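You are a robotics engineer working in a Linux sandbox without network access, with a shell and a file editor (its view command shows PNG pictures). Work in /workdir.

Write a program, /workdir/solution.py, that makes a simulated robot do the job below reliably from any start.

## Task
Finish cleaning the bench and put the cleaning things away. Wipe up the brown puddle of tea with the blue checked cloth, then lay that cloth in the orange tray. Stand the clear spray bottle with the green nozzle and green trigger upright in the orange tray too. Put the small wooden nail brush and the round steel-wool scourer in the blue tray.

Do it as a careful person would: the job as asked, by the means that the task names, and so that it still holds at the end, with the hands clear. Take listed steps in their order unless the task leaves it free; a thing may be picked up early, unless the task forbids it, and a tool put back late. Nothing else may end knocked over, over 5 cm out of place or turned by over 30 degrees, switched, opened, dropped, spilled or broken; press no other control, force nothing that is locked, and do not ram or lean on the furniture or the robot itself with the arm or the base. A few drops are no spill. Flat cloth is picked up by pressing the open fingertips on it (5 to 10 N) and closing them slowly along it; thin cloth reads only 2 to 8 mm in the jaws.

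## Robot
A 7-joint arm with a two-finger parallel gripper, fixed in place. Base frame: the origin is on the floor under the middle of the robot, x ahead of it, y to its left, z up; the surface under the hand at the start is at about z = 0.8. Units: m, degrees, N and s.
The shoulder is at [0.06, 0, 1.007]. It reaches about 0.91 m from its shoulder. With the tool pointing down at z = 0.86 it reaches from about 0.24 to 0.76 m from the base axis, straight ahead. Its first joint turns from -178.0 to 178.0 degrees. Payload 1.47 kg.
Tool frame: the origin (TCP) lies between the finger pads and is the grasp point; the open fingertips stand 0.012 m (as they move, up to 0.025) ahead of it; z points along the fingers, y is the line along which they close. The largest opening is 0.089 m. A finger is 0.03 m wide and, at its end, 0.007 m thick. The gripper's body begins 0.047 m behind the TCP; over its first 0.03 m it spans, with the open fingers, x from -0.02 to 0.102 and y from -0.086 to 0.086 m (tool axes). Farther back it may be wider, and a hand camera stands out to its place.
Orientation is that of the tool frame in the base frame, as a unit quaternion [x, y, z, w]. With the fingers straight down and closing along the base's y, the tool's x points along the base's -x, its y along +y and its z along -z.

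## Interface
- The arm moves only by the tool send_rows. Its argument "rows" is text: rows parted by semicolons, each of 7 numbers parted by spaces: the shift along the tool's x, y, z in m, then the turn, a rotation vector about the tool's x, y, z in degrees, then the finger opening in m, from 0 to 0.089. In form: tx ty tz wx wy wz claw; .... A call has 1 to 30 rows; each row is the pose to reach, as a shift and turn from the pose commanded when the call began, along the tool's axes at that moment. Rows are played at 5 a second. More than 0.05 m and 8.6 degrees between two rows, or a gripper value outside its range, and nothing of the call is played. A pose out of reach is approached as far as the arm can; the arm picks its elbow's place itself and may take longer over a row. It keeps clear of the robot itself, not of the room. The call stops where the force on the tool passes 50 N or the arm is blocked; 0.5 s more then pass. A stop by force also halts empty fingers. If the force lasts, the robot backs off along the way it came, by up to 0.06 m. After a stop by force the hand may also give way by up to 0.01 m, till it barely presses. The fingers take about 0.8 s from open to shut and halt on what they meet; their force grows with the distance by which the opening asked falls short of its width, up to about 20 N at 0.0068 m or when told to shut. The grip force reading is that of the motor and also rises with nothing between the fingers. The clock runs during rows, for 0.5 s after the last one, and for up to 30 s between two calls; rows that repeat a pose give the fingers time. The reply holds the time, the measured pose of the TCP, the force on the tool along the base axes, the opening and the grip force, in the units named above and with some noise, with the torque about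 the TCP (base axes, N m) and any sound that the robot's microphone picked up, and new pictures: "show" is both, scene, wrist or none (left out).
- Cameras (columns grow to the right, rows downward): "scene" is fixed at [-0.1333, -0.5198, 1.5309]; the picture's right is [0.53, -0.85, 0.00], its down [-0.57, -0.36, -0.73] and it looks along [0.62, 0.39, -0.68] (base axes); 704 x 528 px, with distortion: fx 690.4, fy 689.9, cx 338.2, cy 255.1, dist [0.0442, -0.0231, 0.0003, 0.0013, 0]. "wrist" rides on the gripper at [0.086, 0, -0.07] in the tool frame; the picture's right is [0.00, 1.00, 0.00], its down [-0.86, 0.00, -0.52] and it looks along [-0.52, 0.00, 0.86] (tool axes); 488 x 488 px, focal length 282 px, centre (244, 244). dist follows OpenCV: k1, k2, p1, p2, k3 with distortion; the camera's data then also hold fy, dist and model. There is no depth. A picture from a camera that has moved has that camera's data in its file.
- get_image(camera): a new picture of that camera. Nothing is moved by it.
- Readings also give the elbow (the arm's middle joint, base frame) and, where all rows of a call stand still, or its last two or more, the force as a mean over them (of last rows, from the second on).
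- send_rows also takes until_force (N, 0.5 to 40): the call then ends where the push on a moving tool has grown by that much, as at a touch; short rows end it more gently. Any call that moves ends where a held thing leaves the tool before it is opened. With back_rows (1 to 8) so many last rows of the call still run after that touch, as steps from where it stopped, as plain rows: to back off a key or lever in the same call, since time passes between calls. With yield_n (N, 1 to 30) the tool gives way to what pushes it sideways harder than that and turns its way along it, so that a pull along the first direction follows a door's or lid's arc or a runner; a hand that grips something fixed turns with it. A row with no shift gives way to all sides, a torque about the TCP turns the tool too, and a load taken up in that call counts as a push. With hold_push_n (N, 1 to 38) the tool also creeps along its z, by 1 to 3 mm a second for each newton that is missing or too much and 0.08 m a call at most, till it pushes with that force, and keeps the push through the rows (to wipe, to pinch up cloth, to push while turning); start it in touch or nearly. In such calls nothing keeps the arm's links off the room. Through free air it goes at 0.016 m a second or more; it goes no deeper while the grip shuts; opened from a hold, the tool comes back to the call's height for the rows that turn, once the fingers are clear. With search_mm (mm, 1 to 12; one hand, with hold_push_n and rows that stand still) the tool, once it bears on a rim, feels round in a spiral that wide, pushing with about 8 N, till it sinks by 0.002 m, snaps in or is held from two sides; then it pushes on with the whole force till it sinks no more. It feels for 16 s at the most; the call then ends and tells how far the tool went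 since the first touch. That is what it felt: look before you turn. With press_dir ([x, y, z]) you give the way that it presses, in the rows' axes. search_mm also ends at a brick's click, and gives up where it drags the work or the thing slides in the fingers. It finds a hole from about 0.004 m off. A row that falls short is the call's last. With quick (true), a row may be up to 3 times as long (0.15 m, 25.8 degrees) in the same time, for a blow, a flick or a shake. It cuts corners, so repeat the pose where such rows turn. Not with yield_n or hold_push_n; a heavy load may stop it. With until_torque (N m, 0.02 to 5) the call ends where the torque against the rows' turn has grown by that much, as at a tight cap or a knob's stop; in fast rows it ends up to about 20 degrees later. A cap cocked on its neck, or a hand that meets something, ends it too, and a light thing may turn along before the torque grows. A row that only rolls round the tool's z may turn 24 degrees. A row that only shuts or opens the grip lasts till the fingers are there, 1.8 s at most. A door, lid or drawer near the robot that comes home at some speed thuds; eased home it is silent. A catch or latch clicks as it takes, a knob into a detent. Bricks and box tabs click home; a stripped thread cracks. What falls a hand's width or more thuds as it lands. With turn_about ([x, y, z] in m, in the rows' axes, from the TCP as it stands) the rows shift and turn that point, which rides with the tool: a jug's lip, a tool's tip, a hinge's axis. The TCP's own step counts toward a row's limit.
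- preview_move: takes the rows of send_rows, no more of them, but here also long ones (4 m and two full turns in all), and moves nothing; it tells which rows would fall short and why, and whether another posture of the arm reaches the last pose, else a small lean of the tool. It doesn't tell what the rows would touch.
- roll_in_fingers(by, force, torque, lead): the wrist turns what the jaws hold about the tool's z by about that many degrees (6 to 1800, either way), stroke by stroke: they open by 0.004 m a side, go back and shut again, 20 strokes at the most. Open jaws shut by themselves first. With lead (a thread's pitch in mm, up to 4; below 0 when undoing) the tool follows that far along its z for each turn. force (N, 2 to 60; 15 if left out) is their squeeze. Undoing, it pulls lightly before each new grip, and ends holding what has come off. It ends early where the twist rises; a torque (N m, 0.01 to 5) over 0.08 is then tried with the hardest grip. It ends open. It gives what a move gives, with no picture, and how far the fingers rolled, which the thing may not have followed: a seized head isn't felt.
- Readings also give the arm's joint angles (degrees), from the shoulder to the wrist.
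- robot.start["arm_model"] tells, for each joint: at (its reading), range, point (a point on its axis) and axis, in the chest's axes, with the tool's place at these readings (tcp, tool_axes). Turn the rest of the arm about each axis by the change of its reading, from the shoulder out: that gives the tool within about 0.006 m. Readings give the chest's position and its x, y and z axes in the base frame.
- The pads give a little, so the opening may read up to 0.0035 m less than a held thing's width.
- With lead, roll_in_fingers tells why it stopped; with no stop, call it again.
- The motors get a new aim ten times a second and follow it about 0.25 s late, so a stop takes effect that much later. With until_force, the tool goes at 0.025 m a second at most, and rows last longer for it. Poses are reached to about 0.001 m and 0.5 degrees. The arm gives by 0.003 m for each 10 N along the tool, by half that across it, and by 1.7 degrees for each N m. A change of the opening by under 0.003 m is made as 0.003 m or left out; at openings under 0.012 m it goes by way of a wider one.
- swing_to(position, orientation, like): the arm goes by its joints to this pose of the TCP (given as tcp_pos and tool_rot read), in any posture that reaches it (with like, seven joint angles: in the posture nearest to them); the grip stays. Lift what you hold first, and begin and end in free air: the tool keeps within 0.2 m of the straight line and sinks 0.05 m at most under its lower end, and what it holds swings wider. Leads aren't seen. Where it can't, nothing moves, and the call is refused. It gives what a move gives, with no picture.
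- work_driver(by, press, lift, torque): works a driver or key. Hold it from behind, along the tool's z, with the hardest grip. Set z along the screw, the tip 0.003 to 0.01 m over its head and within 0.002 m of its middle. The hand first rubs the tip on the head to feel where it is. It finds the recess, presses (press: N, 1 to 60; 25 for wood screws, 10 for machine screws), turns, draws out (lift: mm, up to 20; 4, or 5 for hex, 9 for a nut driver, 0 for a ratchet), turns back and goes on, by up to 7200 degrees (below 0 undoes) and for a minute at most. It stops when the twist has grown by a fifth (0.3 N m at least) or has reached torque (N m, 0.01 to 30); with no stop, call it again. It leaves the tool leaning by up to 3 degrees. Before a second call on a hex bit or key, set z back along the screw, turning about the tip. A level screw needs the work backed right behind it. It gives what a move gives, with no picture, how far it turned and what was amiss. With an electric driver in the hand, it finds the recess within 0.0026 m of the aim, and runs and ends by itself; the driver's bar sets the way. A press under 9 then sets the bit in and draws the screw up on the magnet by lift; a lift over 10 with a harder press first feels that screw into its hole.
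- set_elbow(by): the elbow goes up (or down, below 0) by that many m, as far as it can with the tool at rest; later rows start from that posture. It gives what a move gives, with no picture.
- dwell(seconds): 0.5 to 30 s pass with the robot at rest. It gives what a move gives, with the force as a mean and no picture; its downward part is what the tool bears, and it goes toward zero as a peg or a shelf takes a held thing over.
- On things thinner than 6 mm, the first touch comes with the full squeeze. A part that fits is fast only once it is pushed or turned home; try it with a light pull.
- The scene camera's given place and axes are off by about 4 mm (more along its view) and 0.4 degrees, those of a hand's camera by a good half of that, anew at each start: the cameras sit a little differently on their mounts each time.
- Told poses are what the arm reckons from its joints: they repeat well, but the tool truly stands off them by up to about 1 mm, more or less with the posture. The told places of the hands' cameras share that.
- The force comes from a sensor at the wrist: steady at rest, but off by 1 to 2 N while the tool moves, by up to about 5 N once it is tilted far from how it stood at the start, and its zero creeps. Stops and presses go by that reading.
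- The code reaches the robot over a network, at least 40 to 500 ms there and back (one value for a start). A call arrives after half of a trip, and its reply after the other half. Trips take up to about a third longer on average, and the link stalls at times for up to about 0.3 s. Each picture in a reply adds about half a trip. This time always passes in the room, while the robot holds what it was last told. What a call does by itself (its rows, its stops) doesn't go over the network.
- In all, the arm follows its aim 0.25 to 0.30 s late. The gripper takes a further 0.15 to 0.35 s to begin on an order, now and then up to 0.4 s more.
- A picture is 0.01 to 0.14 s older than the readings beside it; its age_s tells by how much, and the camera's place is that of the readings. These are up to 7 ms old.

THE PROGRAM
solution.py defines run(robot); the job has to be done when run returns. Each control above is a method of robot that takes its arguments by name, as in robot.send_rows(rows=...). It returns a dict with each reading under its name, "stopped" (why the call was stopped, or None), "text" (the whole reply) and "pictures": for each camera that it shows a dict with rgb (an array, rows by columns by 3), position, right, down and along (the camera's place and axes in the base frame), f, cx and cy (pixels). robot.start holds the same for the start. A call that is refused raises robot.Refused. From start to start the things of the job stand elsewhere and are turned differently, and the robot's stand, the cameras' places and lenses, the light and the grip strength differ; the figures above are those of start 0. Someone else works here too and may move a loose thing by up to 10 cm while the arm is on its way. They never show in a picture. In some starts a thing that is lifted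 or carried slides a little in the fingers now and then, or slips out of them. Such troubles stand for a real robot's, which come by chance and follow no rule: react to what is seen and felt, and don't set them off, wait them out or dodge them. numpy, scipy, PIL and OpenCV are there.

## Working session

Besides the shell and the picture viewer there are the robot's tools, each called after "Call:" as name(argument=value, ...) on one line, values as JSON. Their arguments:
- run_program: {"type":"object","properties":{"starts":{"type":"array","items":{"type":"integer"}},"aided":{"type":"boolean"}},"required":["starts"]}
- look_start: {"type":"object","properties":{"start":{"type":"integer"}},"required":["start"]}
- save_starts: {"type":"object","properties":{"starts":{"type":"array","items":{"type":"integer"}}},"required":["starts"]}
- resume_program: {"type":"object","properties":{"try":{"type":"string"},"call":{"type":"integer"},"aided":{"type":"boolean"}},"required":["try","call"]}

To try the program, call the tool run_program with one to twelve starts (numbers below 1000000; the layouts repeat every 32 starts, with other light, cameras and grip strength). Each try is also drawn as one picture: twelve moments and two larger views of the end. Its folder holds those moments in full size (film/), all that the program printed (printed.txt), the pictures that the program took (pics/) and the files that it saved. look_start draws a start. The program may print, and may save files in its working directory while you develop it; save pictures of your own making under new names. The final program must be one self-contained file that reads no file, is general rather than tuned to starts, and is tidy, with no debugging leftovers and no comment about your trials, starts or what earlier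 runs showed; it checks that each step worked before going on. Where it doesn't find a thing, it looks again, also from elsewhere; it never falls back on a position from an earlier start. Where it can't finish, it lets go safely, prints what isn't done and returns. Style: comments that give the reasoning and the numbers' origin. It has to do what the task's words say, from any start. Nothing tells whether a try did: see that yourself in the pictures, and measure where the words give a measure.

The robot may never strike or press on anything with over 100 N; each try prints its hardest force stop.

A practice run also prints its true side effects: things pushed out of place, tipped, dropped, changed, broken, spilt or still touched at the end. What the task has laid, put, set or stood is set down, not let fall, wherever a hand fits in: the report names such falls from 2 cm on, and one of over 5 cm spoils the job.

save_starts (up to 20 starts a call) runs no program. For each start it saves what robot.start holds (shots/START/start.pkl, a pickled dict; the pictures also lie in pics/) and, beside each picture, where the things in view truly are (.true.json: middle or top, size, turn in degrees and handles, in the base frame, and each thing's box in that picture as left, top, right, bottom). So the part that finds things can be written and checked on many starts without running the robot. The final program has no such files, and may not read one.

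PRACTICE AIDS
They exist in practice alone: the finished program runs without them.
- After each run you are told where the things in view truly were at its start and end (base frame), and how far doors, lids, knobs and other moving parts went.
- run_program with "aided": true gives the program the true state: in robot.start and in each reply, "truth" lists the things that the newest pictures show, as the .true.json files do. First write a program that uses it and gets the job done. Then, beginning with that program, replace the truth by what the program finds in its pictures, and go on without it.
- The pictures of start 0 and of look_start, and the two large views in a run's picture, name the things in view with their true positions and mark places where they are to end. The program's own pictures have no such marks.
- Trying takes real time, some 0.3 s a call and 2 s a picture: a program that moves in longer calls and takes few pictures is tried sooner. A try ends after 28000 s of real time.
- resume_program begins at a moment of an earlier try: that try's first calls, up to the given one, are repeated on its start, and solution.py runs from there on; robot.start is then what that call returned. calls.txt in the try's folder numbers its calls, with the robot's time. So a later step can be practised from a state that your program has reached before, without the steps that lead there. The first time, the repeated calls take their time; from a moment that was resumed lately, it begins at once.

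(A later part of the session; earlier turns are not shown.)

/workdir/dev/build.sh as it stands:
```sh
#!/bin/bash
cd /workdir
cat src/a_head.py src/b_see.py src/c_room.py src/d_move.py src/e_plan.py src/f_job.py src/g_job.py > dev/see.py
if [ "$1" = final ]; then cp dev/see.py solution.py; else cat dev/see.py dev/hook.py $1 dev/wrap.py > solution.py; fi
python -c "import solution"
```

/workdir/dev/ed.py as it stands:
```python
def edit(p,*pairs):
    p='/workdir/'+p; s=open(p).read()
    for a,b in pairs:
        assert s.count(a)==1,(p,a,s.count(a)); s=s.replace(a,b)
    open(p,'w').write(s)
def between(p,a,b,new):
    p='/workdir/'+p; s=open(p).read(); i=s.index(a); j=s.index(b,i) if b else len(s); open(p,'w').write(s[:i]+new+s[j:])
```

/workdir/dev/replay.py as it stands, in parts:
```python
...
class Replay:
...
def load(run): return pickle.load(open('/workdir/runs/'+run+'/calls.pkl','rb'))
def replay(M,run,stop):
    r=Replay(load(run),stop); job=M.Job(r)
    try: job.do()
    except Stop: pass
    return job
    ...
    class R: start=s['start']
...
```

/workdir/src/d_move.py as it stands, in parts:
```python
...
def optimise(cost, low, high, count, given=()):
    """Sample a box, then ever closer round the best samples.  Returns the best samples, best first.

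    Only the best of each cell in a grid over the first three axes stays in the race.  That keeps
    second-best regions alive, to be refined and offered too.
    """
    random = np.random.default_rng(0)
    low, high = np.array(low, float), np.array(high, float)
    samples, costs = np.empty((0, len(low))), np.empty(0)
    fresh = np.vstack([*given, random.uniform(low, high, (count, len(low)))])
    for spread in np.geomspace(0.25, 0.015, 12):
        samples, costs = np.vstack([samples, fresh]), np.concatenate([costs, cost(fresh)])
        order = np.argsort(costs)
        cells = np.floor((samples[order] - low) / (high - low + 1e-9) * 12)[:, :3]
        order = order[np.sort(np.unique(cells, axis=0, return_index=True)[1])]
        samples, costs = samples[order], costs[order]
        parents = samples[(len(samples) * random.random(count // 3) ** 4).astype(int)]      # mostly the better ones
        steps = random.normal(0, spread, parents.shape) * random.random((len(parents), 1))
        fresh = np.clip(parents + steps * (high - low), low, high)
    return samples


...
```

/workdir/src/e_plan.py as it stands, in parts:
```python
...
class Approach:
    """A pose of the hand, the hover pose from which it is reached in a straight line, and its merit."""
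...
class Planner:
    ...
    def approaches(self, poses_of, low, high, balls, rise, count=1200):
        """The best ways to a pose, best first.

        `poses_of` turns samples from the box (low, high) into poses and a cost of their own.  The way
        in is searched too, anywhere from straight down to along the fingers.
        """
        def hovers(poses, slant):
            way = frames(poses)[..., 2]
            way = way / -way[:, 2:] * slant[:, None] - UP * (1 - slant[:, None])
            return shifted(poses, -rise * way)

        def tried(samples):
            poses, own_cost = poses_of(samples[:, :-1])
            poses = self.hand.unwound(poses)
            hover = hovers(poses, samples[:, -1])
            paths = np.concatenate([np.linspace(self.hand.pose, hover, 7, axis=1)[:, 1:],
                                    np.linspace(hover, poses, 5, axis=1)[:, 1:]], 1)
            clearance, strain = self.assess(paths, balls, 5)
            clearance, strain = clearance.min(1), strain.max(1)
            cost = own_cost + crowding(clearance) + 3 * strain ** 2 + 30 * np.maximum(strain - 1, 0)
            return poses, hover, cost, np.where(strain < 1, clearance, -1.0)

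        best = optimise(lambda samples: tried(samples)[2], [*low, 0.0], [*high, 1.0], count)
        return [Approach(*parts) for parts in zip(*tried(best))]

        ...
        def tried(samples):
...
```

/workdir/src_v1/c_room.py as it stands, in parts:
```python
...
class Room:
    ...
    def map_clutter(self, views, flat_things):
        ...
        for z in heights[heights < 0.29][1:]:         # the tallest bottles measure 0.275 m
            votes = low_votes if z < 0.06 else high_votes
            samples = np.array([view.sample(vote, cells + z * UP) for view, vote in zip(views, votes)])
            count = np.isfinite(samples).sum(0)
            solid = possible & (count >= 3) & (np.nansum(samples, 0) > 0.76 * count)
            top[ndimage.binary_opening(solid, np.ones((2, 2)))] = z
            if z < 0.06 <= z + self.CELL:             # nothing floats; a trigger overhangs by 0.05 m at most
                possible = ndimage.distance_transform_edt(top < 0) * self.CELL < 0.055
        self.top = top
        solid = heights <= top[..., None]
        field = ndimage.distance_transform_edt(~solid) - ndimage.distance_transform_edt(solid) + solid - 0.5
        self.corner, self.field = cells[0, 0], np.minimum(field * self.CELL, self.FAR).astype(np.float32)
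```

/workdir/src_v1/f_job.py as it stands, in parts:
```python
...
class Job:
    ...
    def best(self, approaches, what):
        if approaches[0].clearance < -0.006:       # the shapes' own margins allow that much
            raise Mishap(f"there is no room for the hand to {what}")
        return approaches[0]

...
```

Call:
run_program(starts=[92,46,117,124,47,48,49,50,51,52])

```text
start 92: the program ran to its end; ended at 522 s after 229 calls; force stops 0; side effects: none; picture: runs/027_start92/film.png
truly, at the start (base frame, m): checked cloth middle [0.317, -0.229, 0.803], its own corners [[0.384, -0.291, 0.805], [0.387, -0.287, 0.806], [0.369, -0.289, 0.809], [0.368, -0.284, 0.808]], 26% lying open; tray top [0.28, 0.255, 0.804], turned 74.0 degrees; green-topped spray bottle middle [0.3, -0.41, 0.907], turned -90.0 degrees; nail brush middle [0.454, -0.201, 0.817], turned -86.0 degrees; tray top [0.735, -0.006, 0.804], turned -4.0 degrees; steel scourer middle [0.418, -0.416, 0.817], turned 40.0 degrees; blue nozzle middle [0.623, 0.018, 1.068], turned to 0.0 degrees (shut 0.0, open 90.0); blue trigger middle [0.623, 0.018, 1.032], turned to -0.0 degrees (shut 0.0, open 30.0); green nozzle middle [0.3, -0.356, 1.064], turned to 0.0 degrees (shut 0.0, open 90.0); spray head middle [0.674, 0.009, 0.945], turned -11.0 degrees; green trigger middle [0.3, -0.355, 1.028], turned to -0.0 degrees (shut 0.0, open 30.0); spray head middle [0.3, -0.408, 0.941], turned -90.0 degrees; blue-topped spray bottle middle [0.676, 0.008, 0.911], turned -11.0 degrees; sponge middle [0.64, -0.21, 0.816]; plastic tray middle [0.28, 0.255, 0.826], turned 74.0 degrees; kitchen cleaner trigger middle [0.767, -0.286, 1.025], turned to -0.0 degrees (shut 0.0,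 open 20.0)
truly, at the end (base frame, m): checked cloth middle [0.318, 0.195, 0.821], its own corners [[0.34, 0.268, 0.814], [0.329, 0.27, 0.815], [0.345, 0.264, 0.822], [0.347, 0.257, 0.823]], 12% lying open; tray top [0.28, 0.255, 0.804], turned 74.0 degrees; green-topped spray bottle middle [0.222, 0.218, 0.911], turned 5.0 degrees; nail brush middle [0.79, 0.01, 0.821], turned 24.0 degrees; tray top [0.735, -0.006, 0.804], turned -4.0 degrees; steel scourer middle [0.799, -0.054, 0.821], turned 171.0 degrees; blue nozzle middle [0.624, 0.018, 1.068], turned to 0.0 degrees (shut 0.0, open 90.0); spray head middle [0.674, 0.009, 0.945], turned -10.0 degrees; blue trigger middle [0.623, 0.018, 1.032], turned to -0.0 degrees (shut 0.0, open 30.0); kitchen cleaner trigger middle [0.767, -0.286, 1.025], turned to -0.0 degrees (shut 0.0, open 20.0); blue-topped spray bottle middle [0.677, 0.009, 0.911], turned -10.0 degrees; soap dispenser pump middle [0.86, -0.2, 0.958], slid to -0.0 (shut 0.0, open 0.013); plastic tray middle [0.735, -0.006, 0.826], turned -4.0 degrees; sponge middle [0.64, -0.21, 0.816]; kitchen cleaner middle [0.78, -0.32, 0.935], turned -70.0 degrees
truly, parts that move: blue nozzle turns from 0 (shut) to 90 (open) degrees: 0 at the start, 0 to 0 on the way, 0 at the end; blue trigger turns from 0 (shut) to 30 (open) degrees: -0 at the start, -0 to -0 on the way, -0 at the end; green nozzle turns from 0 (shut) to 90 (open) degrees: 0 at the start, 0 to 0 on the way, 0 at the end; green trigger turns from 0 (shut) to 30 (open) degrees: -0 at the start, -0 to -0 on the way, -0 at the end; kitchen cleaner trigger turns from 0 (shut) to 20 (open) degrees: -0 at the start, -0 to -0 on the way, -0 at the end; soap dispenser pump slides from 0 (shut)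 to 13 (open) mm: -0 at the start, -0 to -0 on the way, -0 at the end
While trying to put the nail brush in the blue tray: the brush is no longer where it was
All done.

start 46: the program ran to its end; ended at 452 s after 203 calls; force stops 0; side effects: none; picture: runs/027_start46/film.png
truly, at the start (base frame, m): checked cloth middle [0.417, -0.229, 0.803], its own corners [[0.484, -0.291, 0.805], [0.487, -0.287, 0.806], [0.469, -0.289, 0.809], [0.468, -0.284, 0.808]], 26% lying open; tray top [0.378, 0.208, 0.804], turned 96.0 degrees; green-topped spray bottle middle [0.4, -0.41, 0.907], turned -90.0 degrees; nail brush middle [0.541, -0.111, 0.817], turned -101.0 degrees; tray top [0.81, 0.01, 0.804], turned -90.0 degrees; steel scourer middle [0.614, -0.33, 0.817], turned 164.0 degrees; plastic tray middle [0.378, 0.208, 0.826], turned 96.0 degrees; checked cloth middle [0.362, 0.26, 0.807], its own corners [[0.289, 0.315, 0.809], [0.287, 0.311, 0.81], [0.304, 0.315, 0.813], [0.306, 0.31, 0.813]], 26% lying open; funnel middle [0.4, 0.52, 0.862], turned -90.0 degrees; measuring jug middle [0.775, 0.25, 0.872], turned 110.0 degrees
truly, at the end (base frame, m): checked cloth middle [0.446, 0.172, 0.817], its own corners [[0.464, 0.102, 0.807], [0.466, 0.106, 0.805], [0.461, 0.104, 0.825], [0.456, 0.109, 0.826]], 11% lying open; tray top [0.378, 0.208, 0.804], turned 96.0 degrees; green-topped spray bottle middle [0.354, 0.152, 0.911], turned 18.0 degrees; nail brush middle [0.843, -0.044, 0.821], turned 36.0 degrees; tray top [0.81, 0.01, 0.804], turned -90.0 degrees; steel scourer middle [0.777, -0.018, 0.821], turned -162.0 degrees; spray head middle [0.821, 0.072, 0.945], turned -97.0 degrees; blue nozzle middle [0.828, 0.123, 1.068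], turned to 0.0 degrees (shut 0.0, open 90.0); blue trigger middle [0.828, 0.124, 1.032], turned to -0.0 degrees (shut 0.0, open 30.0); blue-topped spray bottle middle [0.821, 0.07, 0.911], turned -97.0 degrees; kitchen cleaner trigger middle [0.867, -0.286, 1.025], turned to -0.0 degrees (shut 0.0, open 20.0); spray head middle [0.352, 0.151, 0.945], turned 18.0 degrees; green nozzle middle [0.303, 0.135, 1.068], turned to 0.0 degrees (shut 0.0, open 90.0); plastic tray middle [0.81, 0.01, 0.826], turned -90.0 degrees; green trigger middle [0.302, 0.135, 1.032], turned to -0.0 degrees (shut 0.0, open 30.0); soap dispenser pump middle [0.96, -0.2, 0.958], slid to -0.0 (shut 0.0, open 0.013)
truly, parts that move: green nozzle turns from 0 (shut) to 90 (open) degrees: 0 at the start, 0 to 0 on the way, 0 at the end; green trigger turns from 0 (shut) to 30 (open) degrees: -0 at the start, -0 to -0 on the way, -0 at the end; blue nozzle turns from 0 (shut) to 90 (open) degrees: 0 at the start, 0 to 0 on the way, 0 at the end; right double base unit door turns from 0 (shut) to 108 (open) degrees: 0 at the start, 0 to 0 on the way, 0 at the end; left double base unit door turns from 0 (shut) to 108 (open) degrees: 0 at the start, 0 to 0 on the way, 0 at the end; blue trigger turns from 0 (shut) to 30 (open) degrees: -0 at the start, -0 to -0 on the way, -0 at the end; second drawer slides from 0 (shut) to 475 (open) mm: 0 at the start, 0 to 0 on the way, 0 at the end; kitchen cleaner trigger turns from 0 (shut) to 20 (open) degrees: -0 at the start, -0 to -0 on the way, -0 at the end
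All done.

start 117: the program ran to its end; ended at 458 s after 206 calls; force stops 0; side effects: none; picture: runs/027_start117/film.png
truly, at the start (base frame, m): checked cloth middle [0.422, 0.169, 0.803], its own corners [[0.513, 0.172, 0.805], [0.512, 0.177, 0.806], [0.501, 0.163, 0.809], [0.496, 0.165, 0.808]], 26% lying open; tray top [0.172, 0.503, 0.804], turned -138.0 degrees; green-topped spray bottle middle [0.537, 0.028, 0.907], turned -45.0 degrees; nail brush middle [0.433, 0.363, 0.817], turned -164.0 degrees; tray top [0.535, 0.594, 0.804], turned 34.0 degrees; steel scourer middle [0.665, 0.074, 0.817], turned -45.0 degrees; blue nozzle middle [0.432, 0.545, 1.068], turned to 0.0 degrees (shut 0.0, open 90.0); blue trigger middle [0.431, 0.544, 1.032], turned to -0.0 degrees (shut 0.0, open 30.0); plastic tray middle [0.172, 0.503, 0.826], turned -138.0 degrees; checked cloth middle [0.139, 0.459, 0.807], its own corners [[0.137, 0.368, 0.809], [0.142, 0.369, 0.81], [0.128, 0.38, 0.813], [0.131, 0.384, 0.813]], 26% lying open; spray head middle [0.477, 0.568, 0.945], turned 27.0 degrees; blue-topped spray bottle middle [0.479, 0.569, 0.911], turned 27.0 degrees; measuring jug middle [0.336, 0.76, 0.872], turned 155.0 degrees
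truly, at the end (base frame, m): checked cloth middle [0.239, 0.506, 0.818], its own corners [[0.298, 0.533, 0.807], [0.294, 0.536, 0.805], [0.289, 0.55, 0.83], [0.284, 0.549, 0.828]], 11% lying open; tray top [0.172, 0.503, 0.804], turned -138.0 degrees; green-topped spray bottle middle [0.184, 0.58, 0.911], turned 110.0 degrees; nail brush middle [0.59, 0.623, 0.821], turned -121.0 degrees; tray top [0.535, 0.594, 0.804], turned 34.0 degrees; steel scourer middle [0.555, 0.544, 0.821], turned 65.0 degrees; blue nozzle middle [0.432, 0.545, 1.068], turned to 0.0 degrees (shut 0.0, open 90.0); spray head middle [0.477, 0.568, 0.945], turned 27.0 degrees; blue trigger middle [0.431, 0.544, 1.032], turned to -0.0 degrees (shut 0.0, open 30.0); green nozzle middle [0.203, 0.53, 1.068], turned to 0.0 degrees (shut 0.0, open 90.0); green trigger middle [0.203, 0.529, 1.032], turned to -0.0 degrees (shut 0.0, open 30.0); spray head middle [0.185, 0.578, 0.945], turned 110.0 degrees; blue-topped spray bottle middle [0.479, 0.569, 0.911], turned 27.0 degrees; kitchen cleaner trigger middle [0.78, 0.447, 1.025], turned to -0.0 degrees (shut 0.0, open 20.0); soap dispenser pump middle [0.785, 0.573, 0.958], slid to -0.0 (shut 0.0, open 0.013); plastic tray middle [0.535, 0.594, 0.826], turned 34.0 degrees
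truly, parts that move: blue nozzle turns from 0 (shut) to 90 (open) degrees: 0 at the start, 0 to 0 on the way, 0 at the end; blue trigger turns from 0 (shut) to 30 (open) degrees: -0 at the start, -0 to -0 on the way, -0 at the end; green nozzle turns from 0 (shut) to 90 (open) degrees: 0 at the start, 0 to 0 on the way, 0 at the end; green trigger turns from 0 (shut) to 30 (open) degrees: -0 at the start, -0 to -0 on the way, -0 at the end; right double base unit door turns from 0 (shut) to 108 (open) degrees: 0 at the start, 0 to 0 on the way, 0 at the end; left double base unit door turns from 0 (shut) to 108 (open) degrees: 0 at the start, 0 to 0 on the way, 0 at the end; kitchen cleaner trigger turns from 0 (shut) to 20 (open) degrees: -0 at the start, -0 to -0 on the way, -0 at the end; soap dispenser pump slides from 0 (shut) to 13 (open) mm: -0 at the start, -0 to -0 on the way, -0 at the end
All done.

start 124: the program did not end by itself; ended at 251 s after 136 calls; force stops 0; side effects: none; picture: runs/027_start124/film.png
truly, at the start (base frame, m): checked cloth middle [0.317, -0.229, 0.803], its own corners [[0.384, -0.291, 0.805], [0.387, -0.287, 0.806], [0.369, -0.289, 0.809], [0.368, -0.284, 0.808]], 26% lying open; tray top [0.28, 0.255, 0.804], turned 74.0 degrees; green-topped spray bottle middle [0.3, -0.41, 0.907], turned -90.0 degrees; nail brush middle [0.454, -0.201, 0.817], turned -86.0 degrees; tray top [0.735, -0.006, 0.804], turned -4.0 degrees; steel scourer middle [0.418, -0.416, 0.817], turned 40.0 degrees; blue nozzle middle [0.623, 0.018, 1.068], turned to 0.0 degrees (shut 0.0, open 90.0); blue trigger middle [0.623, 0.018, 1.032], turned to -0.0 degrees (shut 0.0, open 30.0); spray head middle [0.674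, 0.009, 0.945], turned -11.0 degrees; blue-topped spray bottle middle [0.676, 0.008, 0.911], turned -11.0 degrees; plastic tray middle [0.735, -0.006, 0.826], turned -4.0 degrees; measuring jug middle [0.675, 0.25, 0.872], turned 110.0 degrees; sponge middle [0.64, -0.21, 0.816]; plastic tray middle [0.28, 0.255, 0.826], turned 74.0 degrees; green nozzle middle [0.3, -0.356, 1.064], turned to 0.0 degrees (shut 0.0, open 90.0); green trigger middle [0.3, -0.355, 1.028], turned to -0.0 degrees (shut 0.0, open 30.0)
truly, at the end (base frame, m): checked cloth middle [0.313, 0.197, 0.82], its own corners [[0.331, 0.268, 0.814], [0.327, 0.267, 0.814], [0.33, 0.268, 0.834], [0.329, 0.263, 0.834]], 13% lying open; tray top [0.28, 0.255, 0.804], turned 74.0 degrees; green-topped spray bottle middle [0.214, 0.229, 0.911], turned 141.0 degrees; nail brush middle [0.454, -0.201, 0.817], turned -86.0 degrees; tray top [0.735, -0.006, 0.804], turned -4.0 degrees; steel scourer middle [0.418, -0.416, 0.817], turned 40.0 degrees; blue nozzle middle [0.623, 0.018, 1.068], turned to 0.0 degrees (shut 0.0, open 90.0); spray head middle [0.674, 0.009, 0.945], turned -11.0 degrees; blue trigger middle [0.623, 0.018, 1.032], turned to -0.0 degrees (shut 0.0, open 30.0); blue-topped spray bottle middle [0.676, 0.008, 0.911], turned -11.0 degrees; measuring jug middle [0.675, 0.25, 0.872], turned 110.0 degrees; plastic tray middle [0.735, -0.006, 0.826], turned -4.0 degrees; green nozzle middle [0.256, 0.195, 1.068], turned to 0.0 degrees (shut 0.0, open 90.0); green trigger middle [0.257, 0.195, 1.032], turned to -0.0 degrees (shut 0.0, open 30.0); soap dispenser pump middle [0.86, -0.2, 0.958], slid to -0.0 (shut 0.0, open 0.013)
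truly, parts that move: blue nozzle turns from 0 (shut) to 90 (open) degrees: 0 at the start, 0 to 0 on the way, 0 at the end; blue trigger turns from 0 (shut) to 30 (open) degrees: -0 at the start, -0 to -0 on the way, -0 at the end; green nozzle turns from 0 (shut) to 90 (open) degrees: 0 at the start, 0 to 0 on the way, 0 at the end; green trigger turns from 0 (shut) to 30 (open) degrees: -0 at the start, -0 to -0 on the way, -0 at the end; kitchen cleaner trigger turns from 0 (shut) to 20 (open) degrees: -0 at the start, -0 to -0 on the way, -0 at the end; soap dispenser pump slides from 0 (shut) to 13 (open) mm: -0 at the start, -0 to -0 on the way, -0 at the end

start 47: the program ran to its end; ended at 643 s after 314 calls; force stops 0; side effects: none; picture: runs/027_start47/film.png
truly, at the start (base frame, m): checked cloth middle [0.417, -0.229, 0.803], its own corners [[0.484, -0.291, 0.805], [0.487, -0.287, 0.806], [0.469, -0.289, 0.809], [0.468, -0.284, 0.808]], 26% lying open; tray top [0.395, 0.186, 0.804], turned -99.0 degrees; green-topped spray bottle middle [0.4, -0.41, 0.907], turned -90.0 degrees; nail brush middle [0.605, -0.541, 0.817], turned -89.0 degrees; steel scourer middle [0.574, -0.227, 0.817], turned -103.0 degrees; spray head middle [0.4, -0.408, 0.941], turned -90.0 degrees; green nozzle middle [0.4, -0.356, 1.064], turned to 0.0 degrees (shut 0.0, open 90.0); green trigger middle [0.4, -0.355, 1.028], turned to -0.0 degrees (shut 0.0, open 30.0)
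truly, at the end (base frame, m): checked cloth middle [0.446, 0.221, 0.818], its own corners [[0.417, 0.173, 0.815], [0.422, 0.172, 0.812], [0.447, 0.159, 0.821], [0.448, 0.161, 0.822]], 12% lying open; tray top [0.395, 0.186, 0.804], turned -99.0 degrees; green-topped spray bottle middle [0.372, 0.257, 0.911], turned 12.0 degrees; nail brush middle [0.819, -0.049, 0.821], turned 49.0 degrees; tray top [0.81, 0.01, 0.804], turned -90.0 degrees; steel scourer middle [0.771, 0.004, 0.821], turned -98.0 degrees; spray head middle [0.821, 0.072, 0.945], turned -97.0 degrees; blue nozzle middle [0.828, 0.123, 1.068], turned to 0.0 degrees (shut 0.0, open 90.0); blue trigger middle [0.828, 0.124, 1.032], turned to -0.0 degrees (shut 0.0, open 30.0); blue-topped spray bottle middle [0.821, 0.07, 0.911], turned -97.0 degrees; kitchen cleaner trigger middle [0.867, -0.286, 1.025], turned to -0.0 degrees (shut 0.0, open 20.0); spray head middle [0.37, 0.257, 0.945], turned 12.0 degrees; plastic tray middle [0.81, 0.01, 0.826], turned -90.0 degrees; measuring jug middle [0.775, 0.25, 0.872], turned 110.0 degrees; green nozzle middle [0.319, 0.246, 1.068], turned to 0.0 degrees (shut 0.0, open 90.0); soap dispenser pump middle [0.96, -0.2, 0.958], slid to -0.0 (shut 0.0, open 0.013)
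truly, parts that move: green nozzle turns from 0 (shut) to 90 (open) degrees: 0 at the start, 0 to 0 on the way, 0 at the end; green trigger turns from 0 (shut) to 30 (open) degrees: -0 at the start, -0 to -0 on the way, -0 at the end; blue nozzle turns from 0 (shut) to 90 (open) degrees: 0 at the start, 0 to 0 on the way, 0 at the end; blue trigger turns from 0 (shut) to 30 (open) degrees: -0 at the start, -0 to -0 on the way, -0 at the end; kitchen cleaner trigger turns from 0 (shut) to 20 (open) degrees: -0 at the start, -0 to -0 on the way, -0 at the end; soap dispenser pump slides from 0 (shut) to 13 (open) mm: -0 at the start, -0 to -0 on the way, -0 at the end
While trying to put the nail brush in the blue tray: stopped in row 15: the held thing left the tool; the commanded pose is now the measured one
While trying to put the scourer in the blue tray: the scourer is no longer where it was
All done.

start 48: the program ran to its end; ended at 447 s after 232 calls; force stops 0; side effects: none; picture: runs/027_start48/film.png
truly, at the start (base frame, m): checked cloth middle [0.367, -0.229, 0.803], its own corners [[0.434, -0.291, 0.805], [0.437, -0.287, 0.806], [0.419, -0.289, 0.809], [0.418, -0.284, 0.808]], 26% lying open; tray top [0.362, 0.241, 0.804], turned 138.0 degrees; green-topped spray bottle middle [0.35, -0.41, 0.907], turned -90.0 degrees; nail brush middle [0.552, -0.372, 0.817], turned -125.0 degrees; tray top [0.76, 0.01, 0.804], turned -90.0 degrees; steel scourer middle [0.513, -0.497, 0.817], turned -113.0 degrees; plastic tray middle [0.362, 0.241, 0.826], turned 138.0 degrees; checked cloth middle [0.315, 0.269, 0.807], its own corners [[0.225, 0.261, 0.809], [0.226, 0.257, 0.81], [0.236, 0.271, 0.813], [0.24, 0.269, 0.813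]], 26% lying open; blue nozzle middle [0.778, 0.123, 1.068], turned to 0.0 degrees (shut 0.0, open 90.0); spray head middle [0.771, 0.072, 0.945], turned -97.0 degrees; blue trigger middle [0.778, 0.124, 1.032], turned to -0.0 degrees (shut 0.0, open 30.0); measuring jug middle [0.725, 0.25, 0.872], turned 110.0 degrees; funnel middle [0.35, 0.52, 0.862], turned -90.0 degrees
truly, at the end (base frame, m): checked cloth middle [0.436, 0.246, 0.82], its own corners [[0.376, 0.296, 0.815], [0.374, 0.291, 0.816], [0.384, 0.298, 0.83], [0.386, 0.294, 0.83]], 13% lying open; tray top [0.362, 0.241, 0.804], turned 138.0 degrees; green-topped spray bottle middle [0.373, 0.178, 0.911], turned 23.0 degrees; nail brush middle [0.798, -0.039, 0.821], turned 57.0 degrees; tray top [0.76, 0.01, 0.804], turned -90.0 degrees; steel scourer middle [0.726, -0.026, 0.821], turned -67.0 degrees; spray head middle [0.771, 0.072, 0.945], turned -97.0 degrees; blue nozzle middle [0.778, 0.123, 1.068], turned to 0.0 degrees (shut 0.0, open 90.0); blue trigger middle [0.778, 0.124, 1.032], turned to -0.0 degrees (shut 0.0, open 30.0); blue-topped spray bottle middle [0.771, 0.069, 0.911], turned -97.0 degrees; kitchen cleaner trigger middle [0.817, -0.286, 1.025], turned to -0.0 degrees (shut 0.0, open 20.0); spray head middle [0.371, 0.177, 0.945], turned 23.0 degrees; green nozzle middle [0.324, 0.156, 1.068], turned to 0.0 degrees (shut 0.0, open 90.0); green trigger middle [0.323, 0.156, 1.032], turned to -0.0 degrees (shut 0.0, open 30.0); soap dispenser pump middle [0.91, -0.2, 0.958], slid to -0.0 (shut 0.0, open 0.013); plastic tray middle [0.76, 0.01, 0.826], turned -90.0 degrees
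truly, parts that move: blue nozzle turns from 0 (shut) to 90 (open) degrees: 0 at the start, 0 to 0 on the way, 0 at the end; blue trigger turns from 0 (shut) to 30 (open) degrees: -0 at the start, -0 to -0 on the way, -0 at the end; green nozzle turns from 0 (shut) to 90 (open) degrees: 0 at the start, 0 to 0 on the way, 0 at the end; green trigger turns from 0 (shut) to 30 (open) degrees: -0 at the start, -0 to -0 on the way, -0 at the end; kitchen cleaner trigger turns from 0 (shut) to 20 (open) degrees: -0 at the start, -0 to -0 on the way, -0 at the end; soap dispenser pump slides from 0 (shut) to 13 (open) mm: -0 at the start, -0 to -0 on the way, -0 at the end
All done.

start 49: the program ran to its end; ended at 461 s after 236 calls; force stops 0; side effects: none; picture: runs/027_start49/film.png
truly, at the start (base frame, m): checked cloth middle [0.317, -0.179, 0.803], its own corners [[0.384, -0.241, 0.805], [0.387, -0.237, 0.806], [0.369, -0.239, 0.809], [0.368, -0.234, 0.808]], 26% lying open; tray top [0.326, 0.272, 0.804], turned 25.0 degrees; green-topped spray bottle middle [0.3, -0.36, 0.907], turned -90.0 degrees; nail brush middle [0.581, -0.274, 0.817], turned 137.0 degrees; tray top [0.71, 0.06, 0.804], turned -90.0 degrees; steel scourer middle [0.514, -0.147, 0.817], turned -3.0 degrees; spray head middle [0.721, 0.122, 0.945], turned -97.0 degrees; plastic tray middle [0.326, 0.272, 0.826], turned 25.0 degrees; blue nozzle middle [0.728, 0.173, 1.068], turned to 0.0 degrees (shut 0.0, open 90.0); blue trigger middle [0.728, 0.174, 1.032], turned to -0.0 degrees (shut 0.0, open 30.0); checked cloth middle [0.371, 0.304, 0.807], its own corners [[0.399, 0.39, 0.809], [0.395, 0.391, 0.81], [0.404, 0.376, 0.813], [0.4, 0.373, 0.813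]], 26% lying open; green nozzle middle [0.3, -0.306, 1.064], turned to 0.0 degrees (shut 0.0, open 90.0); green trigger middle [0.3, -0.305, 1.028], turned to -0.0 degrees (shut 0.0, open 30.0); blue-topped spray bottle middle [0.721, 0.119, 0.911], turned -97.0 degrees; plastic tray middle [0.71, 0.06, 0.826], turned -90.0 degrees; spray head middle [0.3, -0.358, 0.941], turned -90.0 degrees
truly, at the end (base frame, m): checked cloth middle [0.258, 0.301, 0.82], its own corners [[0.332, 0.319, 0.809], [0.329, 0.321, 0.809], [0.333, 0.319, 0.827], [0.328, 0.319, 0.828]], 12% lying open; tray top [0.326, 0.272, 0.804], turned 25.0 degrees; green-topped spray bottle middle [0.285, 0.218, 0.911], turned 2.0 degrees; nail brush middle [0.673, 0.039, 0.821], turned 102.0 degrees; tray top [0.71, 0.06, 0.804], turned -90.0 degrees; steel scourer middle [0.754, 0.023, 0.821], turned 93.0 degrees; spray head middle [0.721, 0.122, 0.945], turned -97.0 degrees; blue nozzle middle [0.728, 0.173, 1.068], turned to 0.0 degrees (shut 0.0, open 90.0); blue trigger middle [0.728, 0.174, 1.032], turned to -0.0 degrees (shut 0.0, open 30.0); kitchen cleaner trigger middle [0.767, -0.236, 1.025], turned to -0.0 degrees (shut 0.0, open 20.0); blue-topped spray bottle middle [0.721, 0.119, 0.911], turned -97.0 degrees; soap dispenser pump middle [0.86, -0.15, 0.958], slid to -0.0 (shut 0.0, open 0.013); plastic tray middle [0.71, 0.06, 0.826], turned -90.0 degrees; measuring jug middle [0.675, 0.3, 0.872], turned 110.0 degrees; sponge middle [0.64, -0.16, 0.816]
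truly, parts that move: blue nozzle turns from 0 (shut) to 90 (open) degrees: 0 at the start, 0 to 0 on the way, 0 at the end; blue trigger turns from 0 (shut) to 30 (open) degrees: -0 at the start, -0 to -0 on the way, -0 at the end; green nozzle turns from 0 (shut) to 90 (open) degrees: 0 at the start, 0 to 0 on the way, 0 at the end; green trigger turns from 0 (shut) to 30 (open) degrees: -0 at the start, -0 to -0 on the way, -0 at the end; kitchen cleaner trigger turns from 0 (shut) to 20 (open) degrees: -0 at the start, -0 to -0 on the way, -0 at the end; soap dispenser pump slides from 0 (shut) to 13 (open) mm: -0 at the start, -0 to -0 on the way, -0 at the end
While trying to put the nail brush in the blue tray: stopped in row 3: the held thing left the tool; the commanded pose is now the measured one
While trying to put the nail brush in the blue tray: the brush is no longer where it was
All done.

start 50: the program ran to its end; ended at 410 s after 210 calls; force stops 0; side effects: none; picture: runs/027_start50/film.png
truly, at the start (base frame, m): checked cloth middle [0.367, -0.229, 0.803], its own corners [[0.434, -0.291, 0.805], [0.437, -0.287, 0.806], [0.419, -0.289, 0.809], [0.418, -0.284, 0.808]], 26% lying open; tray top [0.376, 0.166, 0.804], turned -4.0 degrees; green-topped spray bottle middle [0.35, -0.41, 0.907], turned -90.0 degrees; nail brush middle [0.553, -0.226, 0.817], turned -61.0 degrees; tray top [0.76, 0.01, 0.804], turned -90.0 degrees; steel scourer middle [0.623, -0.35, 0.817], turned 56.0 degrees; green trigger middle [0.35, -0.355, 1.028], turned to -0.0 degrees (shut 0.0, open 30.0); spray head middle [0.35, -0.408, 0.941], turned -90.0 degrees; sponge middle [0.69, -0.21, 0.816]; plastic tray middle [0.376,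 0.166, 0.826], turned -4.0 degrees; kitchen cleaner trigger middle [0.817, -0.286, 1.025], turned to -0.0 degrees (shut 0.0, open 20.0); checked cloth middle [0.43, 0.172, 0.807], its own corners [[0.497, 0.234, 0.809], [0.493, 0.238, 0.81], [0.494, 0.22, 0.813], [0.489, 0.219, 0.813]], 26% lying open; spray head middle [0.771, 0.072, 0.945], turned -97.0 degrees
truly, at the end (base frame, m): checked cloth middle [0.328, 0.123, 0.819], its own corners [[0.408, 0.123, 0.816], [0.406, 0.127, 0.818], [0.401, 0.113, 0.833], [0.396, 0.11, 0.834]], 12% lying open; tray top [0.376, 0.166, 0.804], turned -4.0 degrees; green-topped spray bottle middle [0.339, 0.22, 0.911], turned 17.0 degrees; nail brush middle [0.798, -0.03, 0.821], turned 59.0 degrees; tray top [0.76, 0.01, 0.804], turned -90.0 degrees; steel scourer middle [0.726, -0.018, 0.821], turned 103.0 degrees; spray head middle [0.771, 0.072, 0.945], turned -97.0 degrees; blue nozzle middle [0.778, 0.123, 1.068], turned to 0.0 degrees (shut 0.0, open 90.0); blue trigger middle [0.778, 0.124, 1.032], turned to -0.0 degrees (shut 0.0, open 30.0); blue-topped spray bottle middle [0.771, 0.069, 0.911], turned -97.0 degrees; kitchen cleaner trigger middle [0.817, -0.286, 1.025], turned to -0.0 degrees (shut 0.0, open 20.0); soap dispenser pump middle [0.91, -0.2, 0.958], slid to -0.0 (shut 0.0, open 0.013); spray head middle [0.337, 0.219, 0.945], turned 17.0 degrees; plastic tray middle [0.76, 0.01, 0.826], turned -90.0 degrees; green nozzle middle [0.288, 0.204, 1.068], turned to 0.0 degrees (shut 0.0, open 90.0); measuring jug middle [0.725, 0.25, 0.872], turned 110.0 degrees
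truly, parts that move: green trigger turns from 0 (shut) to 30 (open) degrees: -0 at the start, -0 to -0 on the way, -0 at the end; kitchen cleaner trigger turns from 0 (shut) to 20 (open) degrees: -0 at the start, -0 to -0 on the way, -0 at the end; green nozzle turns from 0 (shut) to 90 (open) degrees: 0 at the start, 0 to 0 on the way, 0 at the end; blue nozzle turns from 0 (shut) to 90 (open) degrees: 0 at the start, 0 to 0 on the way, 0 at the end; blue trigger turns from 0 (shut) to 30 (open) degrees: -0 at the start, -0 to -0 on the way, -0 at the end; soap dispenser pump slides from 0 (shut) to 13 (open) mm: -0 at the start, -0 to -0 on the way, -0 at the end
All done.

start 51: the program ran to its end; ended at 487 s after 227 calls; force stops 0; side effects: none; picture: runs/027_start51/film.png
truly, at the start (base frame, m): checked cloth middle [0.417, -0.179, 0.803], its own corners [[0.484, -0.241, 0.805], [0.487, -0.237, 0.806], [0.469, -0.239, 0.809], [0.468, -0.234, 0.808]], 26% lying open; tray top [0.43, 0.323, 0.804], turned -89.0 degrees; green-topped spray bottle middle [0.4, -0.36, 0.907], turned -90.0 degrees; nail brush middle [0.497, -0.302, 0.817], turned 83.0 degrees; tray top [0.81, 0.06, 0.804], turned -90.0 degrees; steel scourer middle [0.629, -0.079, 0.817], turned -59.0 degrees; plastic tray middle [0.43, 0.323, 0.826], turned -89.0 degrees; checked cloth middle [0.441, 0.269, 0.807], its own corners [[0.508, 0.208, 0.809], [0.511, 0.212, 0.81], [0.494, 0.209, 0.813], [0.492, 0.214, 0.813]], 26% lying open; funnel middle [0.4, 0.57, 0.862], turned -90.0 degrees
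truly, at the end (base frame, m): checked cloth middle [0.466, 0.368, 0.822], its own corners [[0.454, 0.305, 0.814], [0.458, 0.307, 0.815], [0.471, 0.303, 0.815], [0.477, 0.306, 0.82]], 12% lying open; tray top [0.43, 0.323, 0.804], turned -89.0 degrees; green-topped spray bottle middle [0.381, 0.391, 0.911], turned 25.0 degrees; nail brush middle [0.837, 0.006, 0.821], turned -140.0 degrees; tray top [0.81, 0.06, 0.804], turned -90.0 degrees; steel scourer middle [0.766, 0.034, 0.821], turned -56.0 degrees; spray head middle [0.821, 0.122, 0.945], turned -97.0 degrees; blue nozzle middle [0.828, 0.173, 1.068], turned to 0.0 degrees (shut 0.0, open 90.0); blue trigger middle [0.828, 0.174, 1.032], turned to -0.0 degrees (shut 0.0, open 30.0); blue-topped spray bottle middle [0.821, 0.119, 0.911], turned -97.0 degrees; kitchen cleaner trigger middle [0.867, -0.236, 1.025], turned to -0.0 degrees (shut 0.0, open 20.0); plastic tray middle [0.81, 0.06, 0.826], turned -90.0 degrees; soap dispenser pump middle [0.96, -0.15, 0.958], slid to -0.0 (shut 0.0, open 0.013)
truly, parts that move: green nozzle turns from 0 (shut) to 90 (open) degrees: 0 at the start, 0 to 0 on the way, 0 at the end; green trigger turns from 0 (shut) to 30 (open) degrees: -0 at the start, -0 to -0 on the way, -0 at the end; blue nozzle turns from 0 (shut) to 90 (open) degrees: 0 at the start, 0 to 0 on the way, 0 at the end; right double base unit door turns from 0 (shut) to 108 (open) degrees: 0 at the start, 0 to 0 on the way, 0 at the end; left double base unit door turns from 0 (shut) to 108 (open) degrees: 0 at the start, 0 to 0 on the way, 0 at the end; kitchen cleaner trigger turns from 0 (shut) to 20 (open) degrees: -0 at the start, -0 to -0 on the way, -0 at the end; blue trigger turns from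 0 (shut) to 30 (open) degrees: -0 at the start, -0 to -0 on the way, -0 at the end; second drawer slides from 0 (shut) to 475 (open) mm: 0 at the start, 0 to 0 on the way, 0 at the end
While trying to put the scourer in the blue tray: the scourer is no longer where it was
All done.

start 52: the program ran to its end; ended at 479 s after 207 calls; force stops 0; side effects: none; picture: runs/027_start52/film.png
truly, at the start (base frame, m): checked cloth middle [0.367, -0.229, 0.803], its own corners [[0.434, -0.291, 0.805], [0.437, -0.287, 0.806], [0.419, -0.289, 0.809], [0.418, -0.284, 0.808]], 26% lying open; tray top [0.409, 0.248, 0.804], turned -75.0 degrees; green-topped spray bottle middle [0.35, -0.41, 0.907], turned -90.0 degrees; nail brush middle [0.518, -0.097, 0.817], turned 24.0 degrees; tray top [0.76, 0.01, 0.804], turned -90.0 degrees; steel scourer middle [0.707, -0.394, 0.817], turned 69.0 degrees; green nozzle middle [0.35, -0.356, 1.064], turned to 0.0 degrees (shut 0.0, open 90.0); green trigger middle [0.35, -0.355, 1.028], turned to -0.0 degrees (shut 0.0, open 30.0); spray head middle [0.35, -0.408, 0.941], turned -90.0 degrees; spray head middle [0.771, 0.072, 0.945], turned -97.0 degrees; sponge middle [0.69, -0.21, 0.816]
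truly, at the end (base frame, m): checked cloth middle [0.437, 0.309, 0.817], its own corners [[0.411, 0.361, 0.806], [0.41, 0.357, 0.805], [0.384, 0.345, 0.816], [0.387, 0.342, 0.818]], 13% lying open; tray top [0.409, 0.248, 0.804], turned -75.0 degrees; nail brush middle [0.794, -0.03, 0.821], turned 56.0 degrees; tray top [0.76, 0.01, 0.804], turned -90.0 degrees; steel scourer middle [0.716, -0.032, 0.821], turned -3.0 degrees; spray head middle [0.771, 0.072, 0.945], turned -97.0 degrees; blue nozzle middle [0.778, 0.123, 1.068], turned to 0.0 degrees (shut 0.0, open 90.0); blue trigger middle [0.778, 0.124, 1.032], turned to -0.0 degrees (shut 0.0, open 30.0); blue-topped spray bottle middle [0.771, 0.069, 0.911], turned -97.0 degrees; kitchen cleaner trigger middle [0.817, -0.286, 1.025], turned to -0.0 degrees (shut 0.0, open 20.0); soap dispenser pump middle [0.91, -0.2, 0.958], slid to -0.0 (shut 0.0, open 0.013); plastic tray middle [0.76, 0.01, 0.826], turned -90.0 degrees; sponge middle [0.69, -0.21, 0.816]
truly, parts that move: green nozzle turns from 0 (shut) to 90 (open) degrees: 0 at the start, 0 to 0 on the way, 0 at the end; green trigger turns from 0 (shut) to 30 (open) degrees: -0 at the start, -0 to -0 on the way, -0 at the end; blue nozzle turns from 0 (shut) to 90 (open) degrees: 0 at the start, 0 to 0 on the way, 0 at the end; blue trigger turns from 0 (shut) to 30 (open) degrees: -0 at the start, -0 to -0 on the way, -0 at the end; right double base unit door turns from 0 (shut) to 108 (open) degrees: 0 at the start, 0 to 0 on the way, 0 at the end; left double base unit door turns from 0 (shut) to 108 (open) degrees: 0 at the start, 0 to 0 on the way, 0 at the end; second drawer slides from 0 (shut) to 475 (open) mm: 0 at the start, 0 to 0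 on the way, 0 at the end; third drawer slides from 0 (shut) to 475 (open) mm: 0 at the start, 0 to 0 on the way, 0 at the end
All done.
```

```bash
cd /workdir; ls -la runs/027_start124; tail -12 runs/027_start124/log.txt | cut -c1-200; cat runs/027_start124/printed.txt; tail -3 runs/027_start124/calls.txt; tail -qn1 runs/027*/log.txt; nproc; free -m; ulimit -a | head -20; cat /sys/fs/cgroup/memory.max /sys/fs/cgroup/memory.peak /sys/fs/cgroup/memory.events 2>/dev/null
```

```text
total 1396
drwxr-xr-x  4 agent agent    4096 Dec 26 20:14 .
drwxr-xr-x 93 agent agent    4096 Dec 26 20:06 ..
-rw-r--r--  1 agent agent    2766 Jan  1  1970 calls.txt
drwxr-xr-x  2 agent agent    4096 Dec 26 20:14 film
-rw-r--r--  1 agent agent 1303138 Jan  1  1970 film.png
-rw-r--r--  1 agent agent   15124 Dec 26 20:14 log.txt
drwxr-xr-x  2 agent agent    4096 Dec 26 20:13 pics
-rw-r--r--  1 agent agent       0 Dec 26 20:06 printed.txt
-rw-r--r--  1 agent agent   85281 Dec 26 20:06 solution.py
126 swing_to   t 241.2 p [0.3715, -0.158, 1.2193] F [0.2, -0.7, -0.3] gap 0.0885 q [-2, -45, -13, 122, -16, 73, 14]  
127 send_rows 2  t 242.3 p [0.371, -0.1561, 1.2209] F [0.1, -0.4, -0.5] gap 0.0885 q [-2, -45, -12, 122, -16, 73, 14]  
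128 image wrist
  > find brush Thing(0.453 -0.199 y-86 s1.00) 0.1s
129 swing_to   t 245.0 p [0.6337, -0.0858, 1.2203] F [0.2, -0.4, 0.0] gap 0.0885 q [-6, 0, -3, 86, 0, 63, 0]  
130 send_rows 2  t 246.8 p [0.6355, -0.0839, 1.2199] F [0.2, -0.3, 0.0] gap 0.0885 q [-6, 0, -3, 87, 0, 63, 0]  
131 image wrist
132 swing_to   t 248.9 p [0.6357, 0.0739, 1.2197] F [0.2, -0.3, 0.2] gap 0.0885 q [2, 0, 5, 87, 0, 63, 0]  
133 send_rows 2  t 250.7 p [0.6355, 0.0791, 1.2203] F [0.3, -0.4, 0.1] gap 0.0885 q [3, 0, 5, 86, 0, 63, 0]  
134 image wrist
  > find blue Thing(0.734 -0.004 y-4 s0.85) 0.0s
  > approaches  App([ 0.766 -0.049  0.834 92.36   9.333 -6.57 ] hov[ 0.76  -0.059  0.915] cost 0.80 clear 0.018) 6.2s
132 248.9 s swing_to
133 250.7 s send_rows
134 250.8 s get_image
real 712
  > approaches  App([ 0.766 -0.049  0.834 92.36   9.333 -6.57 ] hov[ 0.76  -0.059  0.915] cost 0.80 clear 0.018) 6.2s
real 703
real 814
real 745
real 737
real 668
real 624
real 711
real 758
2
               total        used        free      shared  buff/cache   available
Mem:            3984         374        3012          13         826        3609
Swap:              0           0           0
real-time non-blocking time  (microseconds, -R) unlimited
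core file size              (blocks, -c) 0
data seg size               (kbytes, -d) unlimited
scheduling priority                 (-e) 0
file size                   (blocks, -f) unlimited
pending signals                     (-i) 15873
max locked memory           (kbytes, -l) 8192
max memory size             (kbytes, -m) unlimited
open files                          (-n) 20000
pipe size                (512 bytes, -p) 8
POSIX message queues         (bytes, -q) 819200
real-time priority                  (-r) 0
stack size                  (kbytes, -s) 8192
cpu time                   (seconds, -t) unlimited
max user processes                  (-u) 15873
virtual memory              (kbytes, -v) unlimited
file locks                          (-x) unlimited
```

```bash
cd /workdir; dmesg 2>/dev/null | tail -3; cat > /tmp/mem.py <<'E'
import sys,time,resource,functools,tracemalloc; sys.path.insert(0,'dev')
import replay as R, see as M, numpy as np
C=R.load(sys.argv[1]); base=resource.getrusage(0).ru_maxrss/1024; print('base',base)
tracemalloc.start()
def tr(cls,n):
    f=getattr(cls,n)
    def g(*a,**k):
        tracemalloc.reset_peak(); t=time.time(); r=f(*a,**k); c,p=tracemalloc.get_traced_memory()
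        if p>100e6: print(n,'peak %d MB now %d, %.1fs'%(p/1e6,c/1e6,time.time()-t))
        return r
    setattr(cls,n,g)
tr(M.Planner,'approaches'); tr(M.Planner,'route'); tr(M.Room,'map_clutter'); tr(M.Outline,'find'); tr(M.Scout,'find_tea'); tr(M.Scout,'find_cloth')
try: R.replay(M,sys.argv[1],175)
except RuntimeError as e: print(e)
print('rss',resource.getrusage(0).ru_maxrss/1024)
E
python /tmp/mem.py 027_start50 | uniq
```

```text
base 119.796875
find peak 121 MB now 101, 0.5s
find peak 124 MB now 101, 0.6s
find peak 118 MB now 101, 0.2s
find peak 118 MB now 101, 0.3s
find peak 119 MB now 101, 0.3s
find peak 117 MB now 101, 0.1s
find peak 230 MB now 194, 0.6s
find peak 231 MB now 194, 1.3s
find peak 225 MB now 194, 0.4s
find peak 225 MB now 194, 0.5s
find peak 225 MB now 194, 0.6s
find peak 223 MB now 194, 0.2s
find_cloth peak 257 MB now 194, 0.4s
find peak 197 MB now 194, 0.2s
find_tea peak 245 MB now 194, 0.3s
map_clutter peak 419 MB now 209, 2.6s
approaches peak 150 MB now 58, 1.6s
route peak 119 MB now 58, 2.1s
route peak 107 MB now 58, 2.3s
approaches peak 198 MB now 58, 7.1s
approaches peak 216 MB now 58, 5.0s
route peak 145 MB now 58, 3.7s
approaches peak 565 MB now 58, 10.5s
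approaches peak 663 MB now 58, 12.2s
approaches peak 122 MB now 58, 2.9s
approaches peak 662 MB now 58, 10.6s
route peak 180 MB now 58, 3.7s
approaches peak 565 MB now 58, 10.0s
rss 913.33203125
```

```bash
cd /workdir; cat > /tmp/e4.py <<'E'
import sys; sys.path.insert(0,'dev')
from ed import edit
edit('src/d_move.py',
('''        samples, costs = np.vstack([samples, fresh]), np.concatenate([costs, cost(fresh)])
''','''        batches = np.array_split(fresh, math.ceil(len(fresh) / 250))        # small ones, to spare the memory
        samples, costs = np.vstack([samples, fresh]), np.concatenate([costs, *map(cost, batches)])
'''))
edit('src/e_plan.py',
('''        return [Approach(*parts) for parts in zip(*tried(best))]''','''        return [Approach(*parts) for parts in zip(*tried(best[:250]))]'''))
edit('src/c_room.py',
('''        self.top = top
''',''),
('''        field = ndimage.distance_transform_edt(~solid) - ndimage.distance_transform_edt(solid) + solid - 0.5
''','''        field = ndimage.distance_transform_edt(~solid) + solid - 0.5
        field -= ndimage.distance_transform_edt(solid)
'''))
E
python /tmp/e4.py; dev/build.sh; python /tmp/mem.py 027_start50 | grep -v ^find | uniq; python dev/moved.py 027;  grep -H "preview" runs/027*/log.txt | cut -c1-150 | head; grep -H "> lower" runs/027*/log.txt | awk '{printf "%.3f ",$4}'; echo; grep -H -A1 "> share" runs/027*/log.txt | grep -B1 False | grep share; grep -h "> share" runs/027*/log.txt | awk '{a[$3]=a[$3] sprintf(" %.2f",$4)} END{for(k in a) print k, a[k]}'
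```

```text
base 119.984375
map_clutter peak 419 MB now 208, 2.6s
route peak 119 MB now 57, 2.0s
route peak 107 MB now 57, 1.9s
route peak 144 MB now 57, 3.4s
approaches peak 100 MB now 57, 8.0s
approaches peak 108 MB now 57, 9.2s
route peak 179 MB now 57, 3.3s
approaches peak 100 MB now 57, 9.8s
rss 561.01171875
027_start117 wipes 1 []
027_start124 wipes 1 []
027_start46 wipes 1 []
027_start47 wipes 1 ['!put_away brush stopped in row 15: the held thing l', 'brush moved 0.069', '!put_away scourer the scourer is no longer where it']
027_start48 wipes 1 []
027_start49 wipes 1 ['!put_away brush stopped in row 3: the held thing le', '!put_away brush the brush is no longer where it was']
027_start50 wipes 1 []
027_start51 wipes 1 ['!put_away scourer the scourer is no longer where it']
027_start52 wipes 1 []
027_start92 wipes 1 ['!put_away brush the brush is no longer where it was']
runs/027_start48/log.txt:146 preview would fall short: row 10, 11, 12, 13, 14, 15, 16 (row 10: joint 7 at its end (1 is at the shoulder); short by 
runs/027_start48/log.txt:147 preview would fall short: row 10, 11, 12, 13, 14, 15, 16 (row 10: joint 7 at its end (1 is at the shoulder); short by 
runs/027_start48/log.txt:148 preview would fall short: row 9, 10, 11, 12, 13, 14, 15, 16 (row 9: joint 7 at its end (1 is at the shoulder); short b
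runs/027_start48/log.txt:149 preview would fall short: row 9, 10, 11, 12, 13, 14, 15, 16 (row 9: joint 7 at its end (1 is at the shoulder); short b
runs/027_start48/log.txt:150 preview would fall short: row 9, 10, 11, 12, 13, 14, 15, 16 (row 9: joint 7 at its end (1 is at the shoulder); short b
runs/027_start48/log.txt:151 preview would fall short: row 9, 10, 11, 12, 13, 14, 15, 16 (row 9: joint 7 at its end (1 is at the shoulder); short b
runs/027_start48/log.txt:152 preview would fall short: row 9, 10, 11, 12, 13, 14, 15, 16 (row 9: joint 7 at its end (1 is at the shoulder); short b
runs/027_start48/log.txt:153 preview would fall short: row 9, 10, 11, 12, 13, 14, 15, 16 (row 9: joint 7 at its end (1 is at the shoulder); short b
runs/027_start48/log.txt:154 preview would fall short: row 9, 10, 11, 12, 13, 14, 15, 16 (row 9: joint 7 at its end (1 is at the shoulder); short b
runs/027_start48/log.txt:155 preview would fall short: row 9, 10, 11, 12, 13, 14, 15, 16 (row 9: joint 7 at its end (1 is at the shoulder); short b
-0.000 0.001 0.000 -0.000 -0.000 0.003 -0.000 0.000 0.024 0.024 0.000 0.000 0.001 -0.000 -0.000 0.024 0.027 0.000 -0.000 0.000 -0.001 -0.000 0.000 0.000 -0.000 -0.000 0.000 0.000 0.001 -0.001 
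runs/027_start47/log.txt:  > share steel 0.0 0.0s
runs/027_start49/log.txt:  > share brush 0.0 0.0s
runs/027_start51/log.txt:  > share steel 0.0 0.0s
runs/027_start92/log.txt:  > share brush 0.0 0.0s
orange  0.89 0.93 0.81 0.98 0.83 0.87 1.00 0.96 1.00 0.70 0.68 0.81 0.57 0.88 0.92 0.83 0.81 0.68 0.93 0.79
checks  0.74 0.80 0.76 0.76 0.73 0.77 0.75 0.79 0.75 0.72
steel  1.00 0.97 0.00 1.00 1.00 0.97 0.98 0.00 0.97 0.79 0.99
brush  1.00 1.00 1.00 0.78 1.00 1.00 1.00 1.00 0.00 1.00 1.00 1.00 0.00 1.00
blue  0.94 0.72 0.75 1.00 0.81 0.75 0.79 0.88 0.86 0.86 0.96 0.83 1.00 1.00 0.87 0.83 0.86 0.68 0.78 1.00
green  0.30 0.21 0.23 0.24 0.20 0.17 0.26 0.17 0.14 0.16
```

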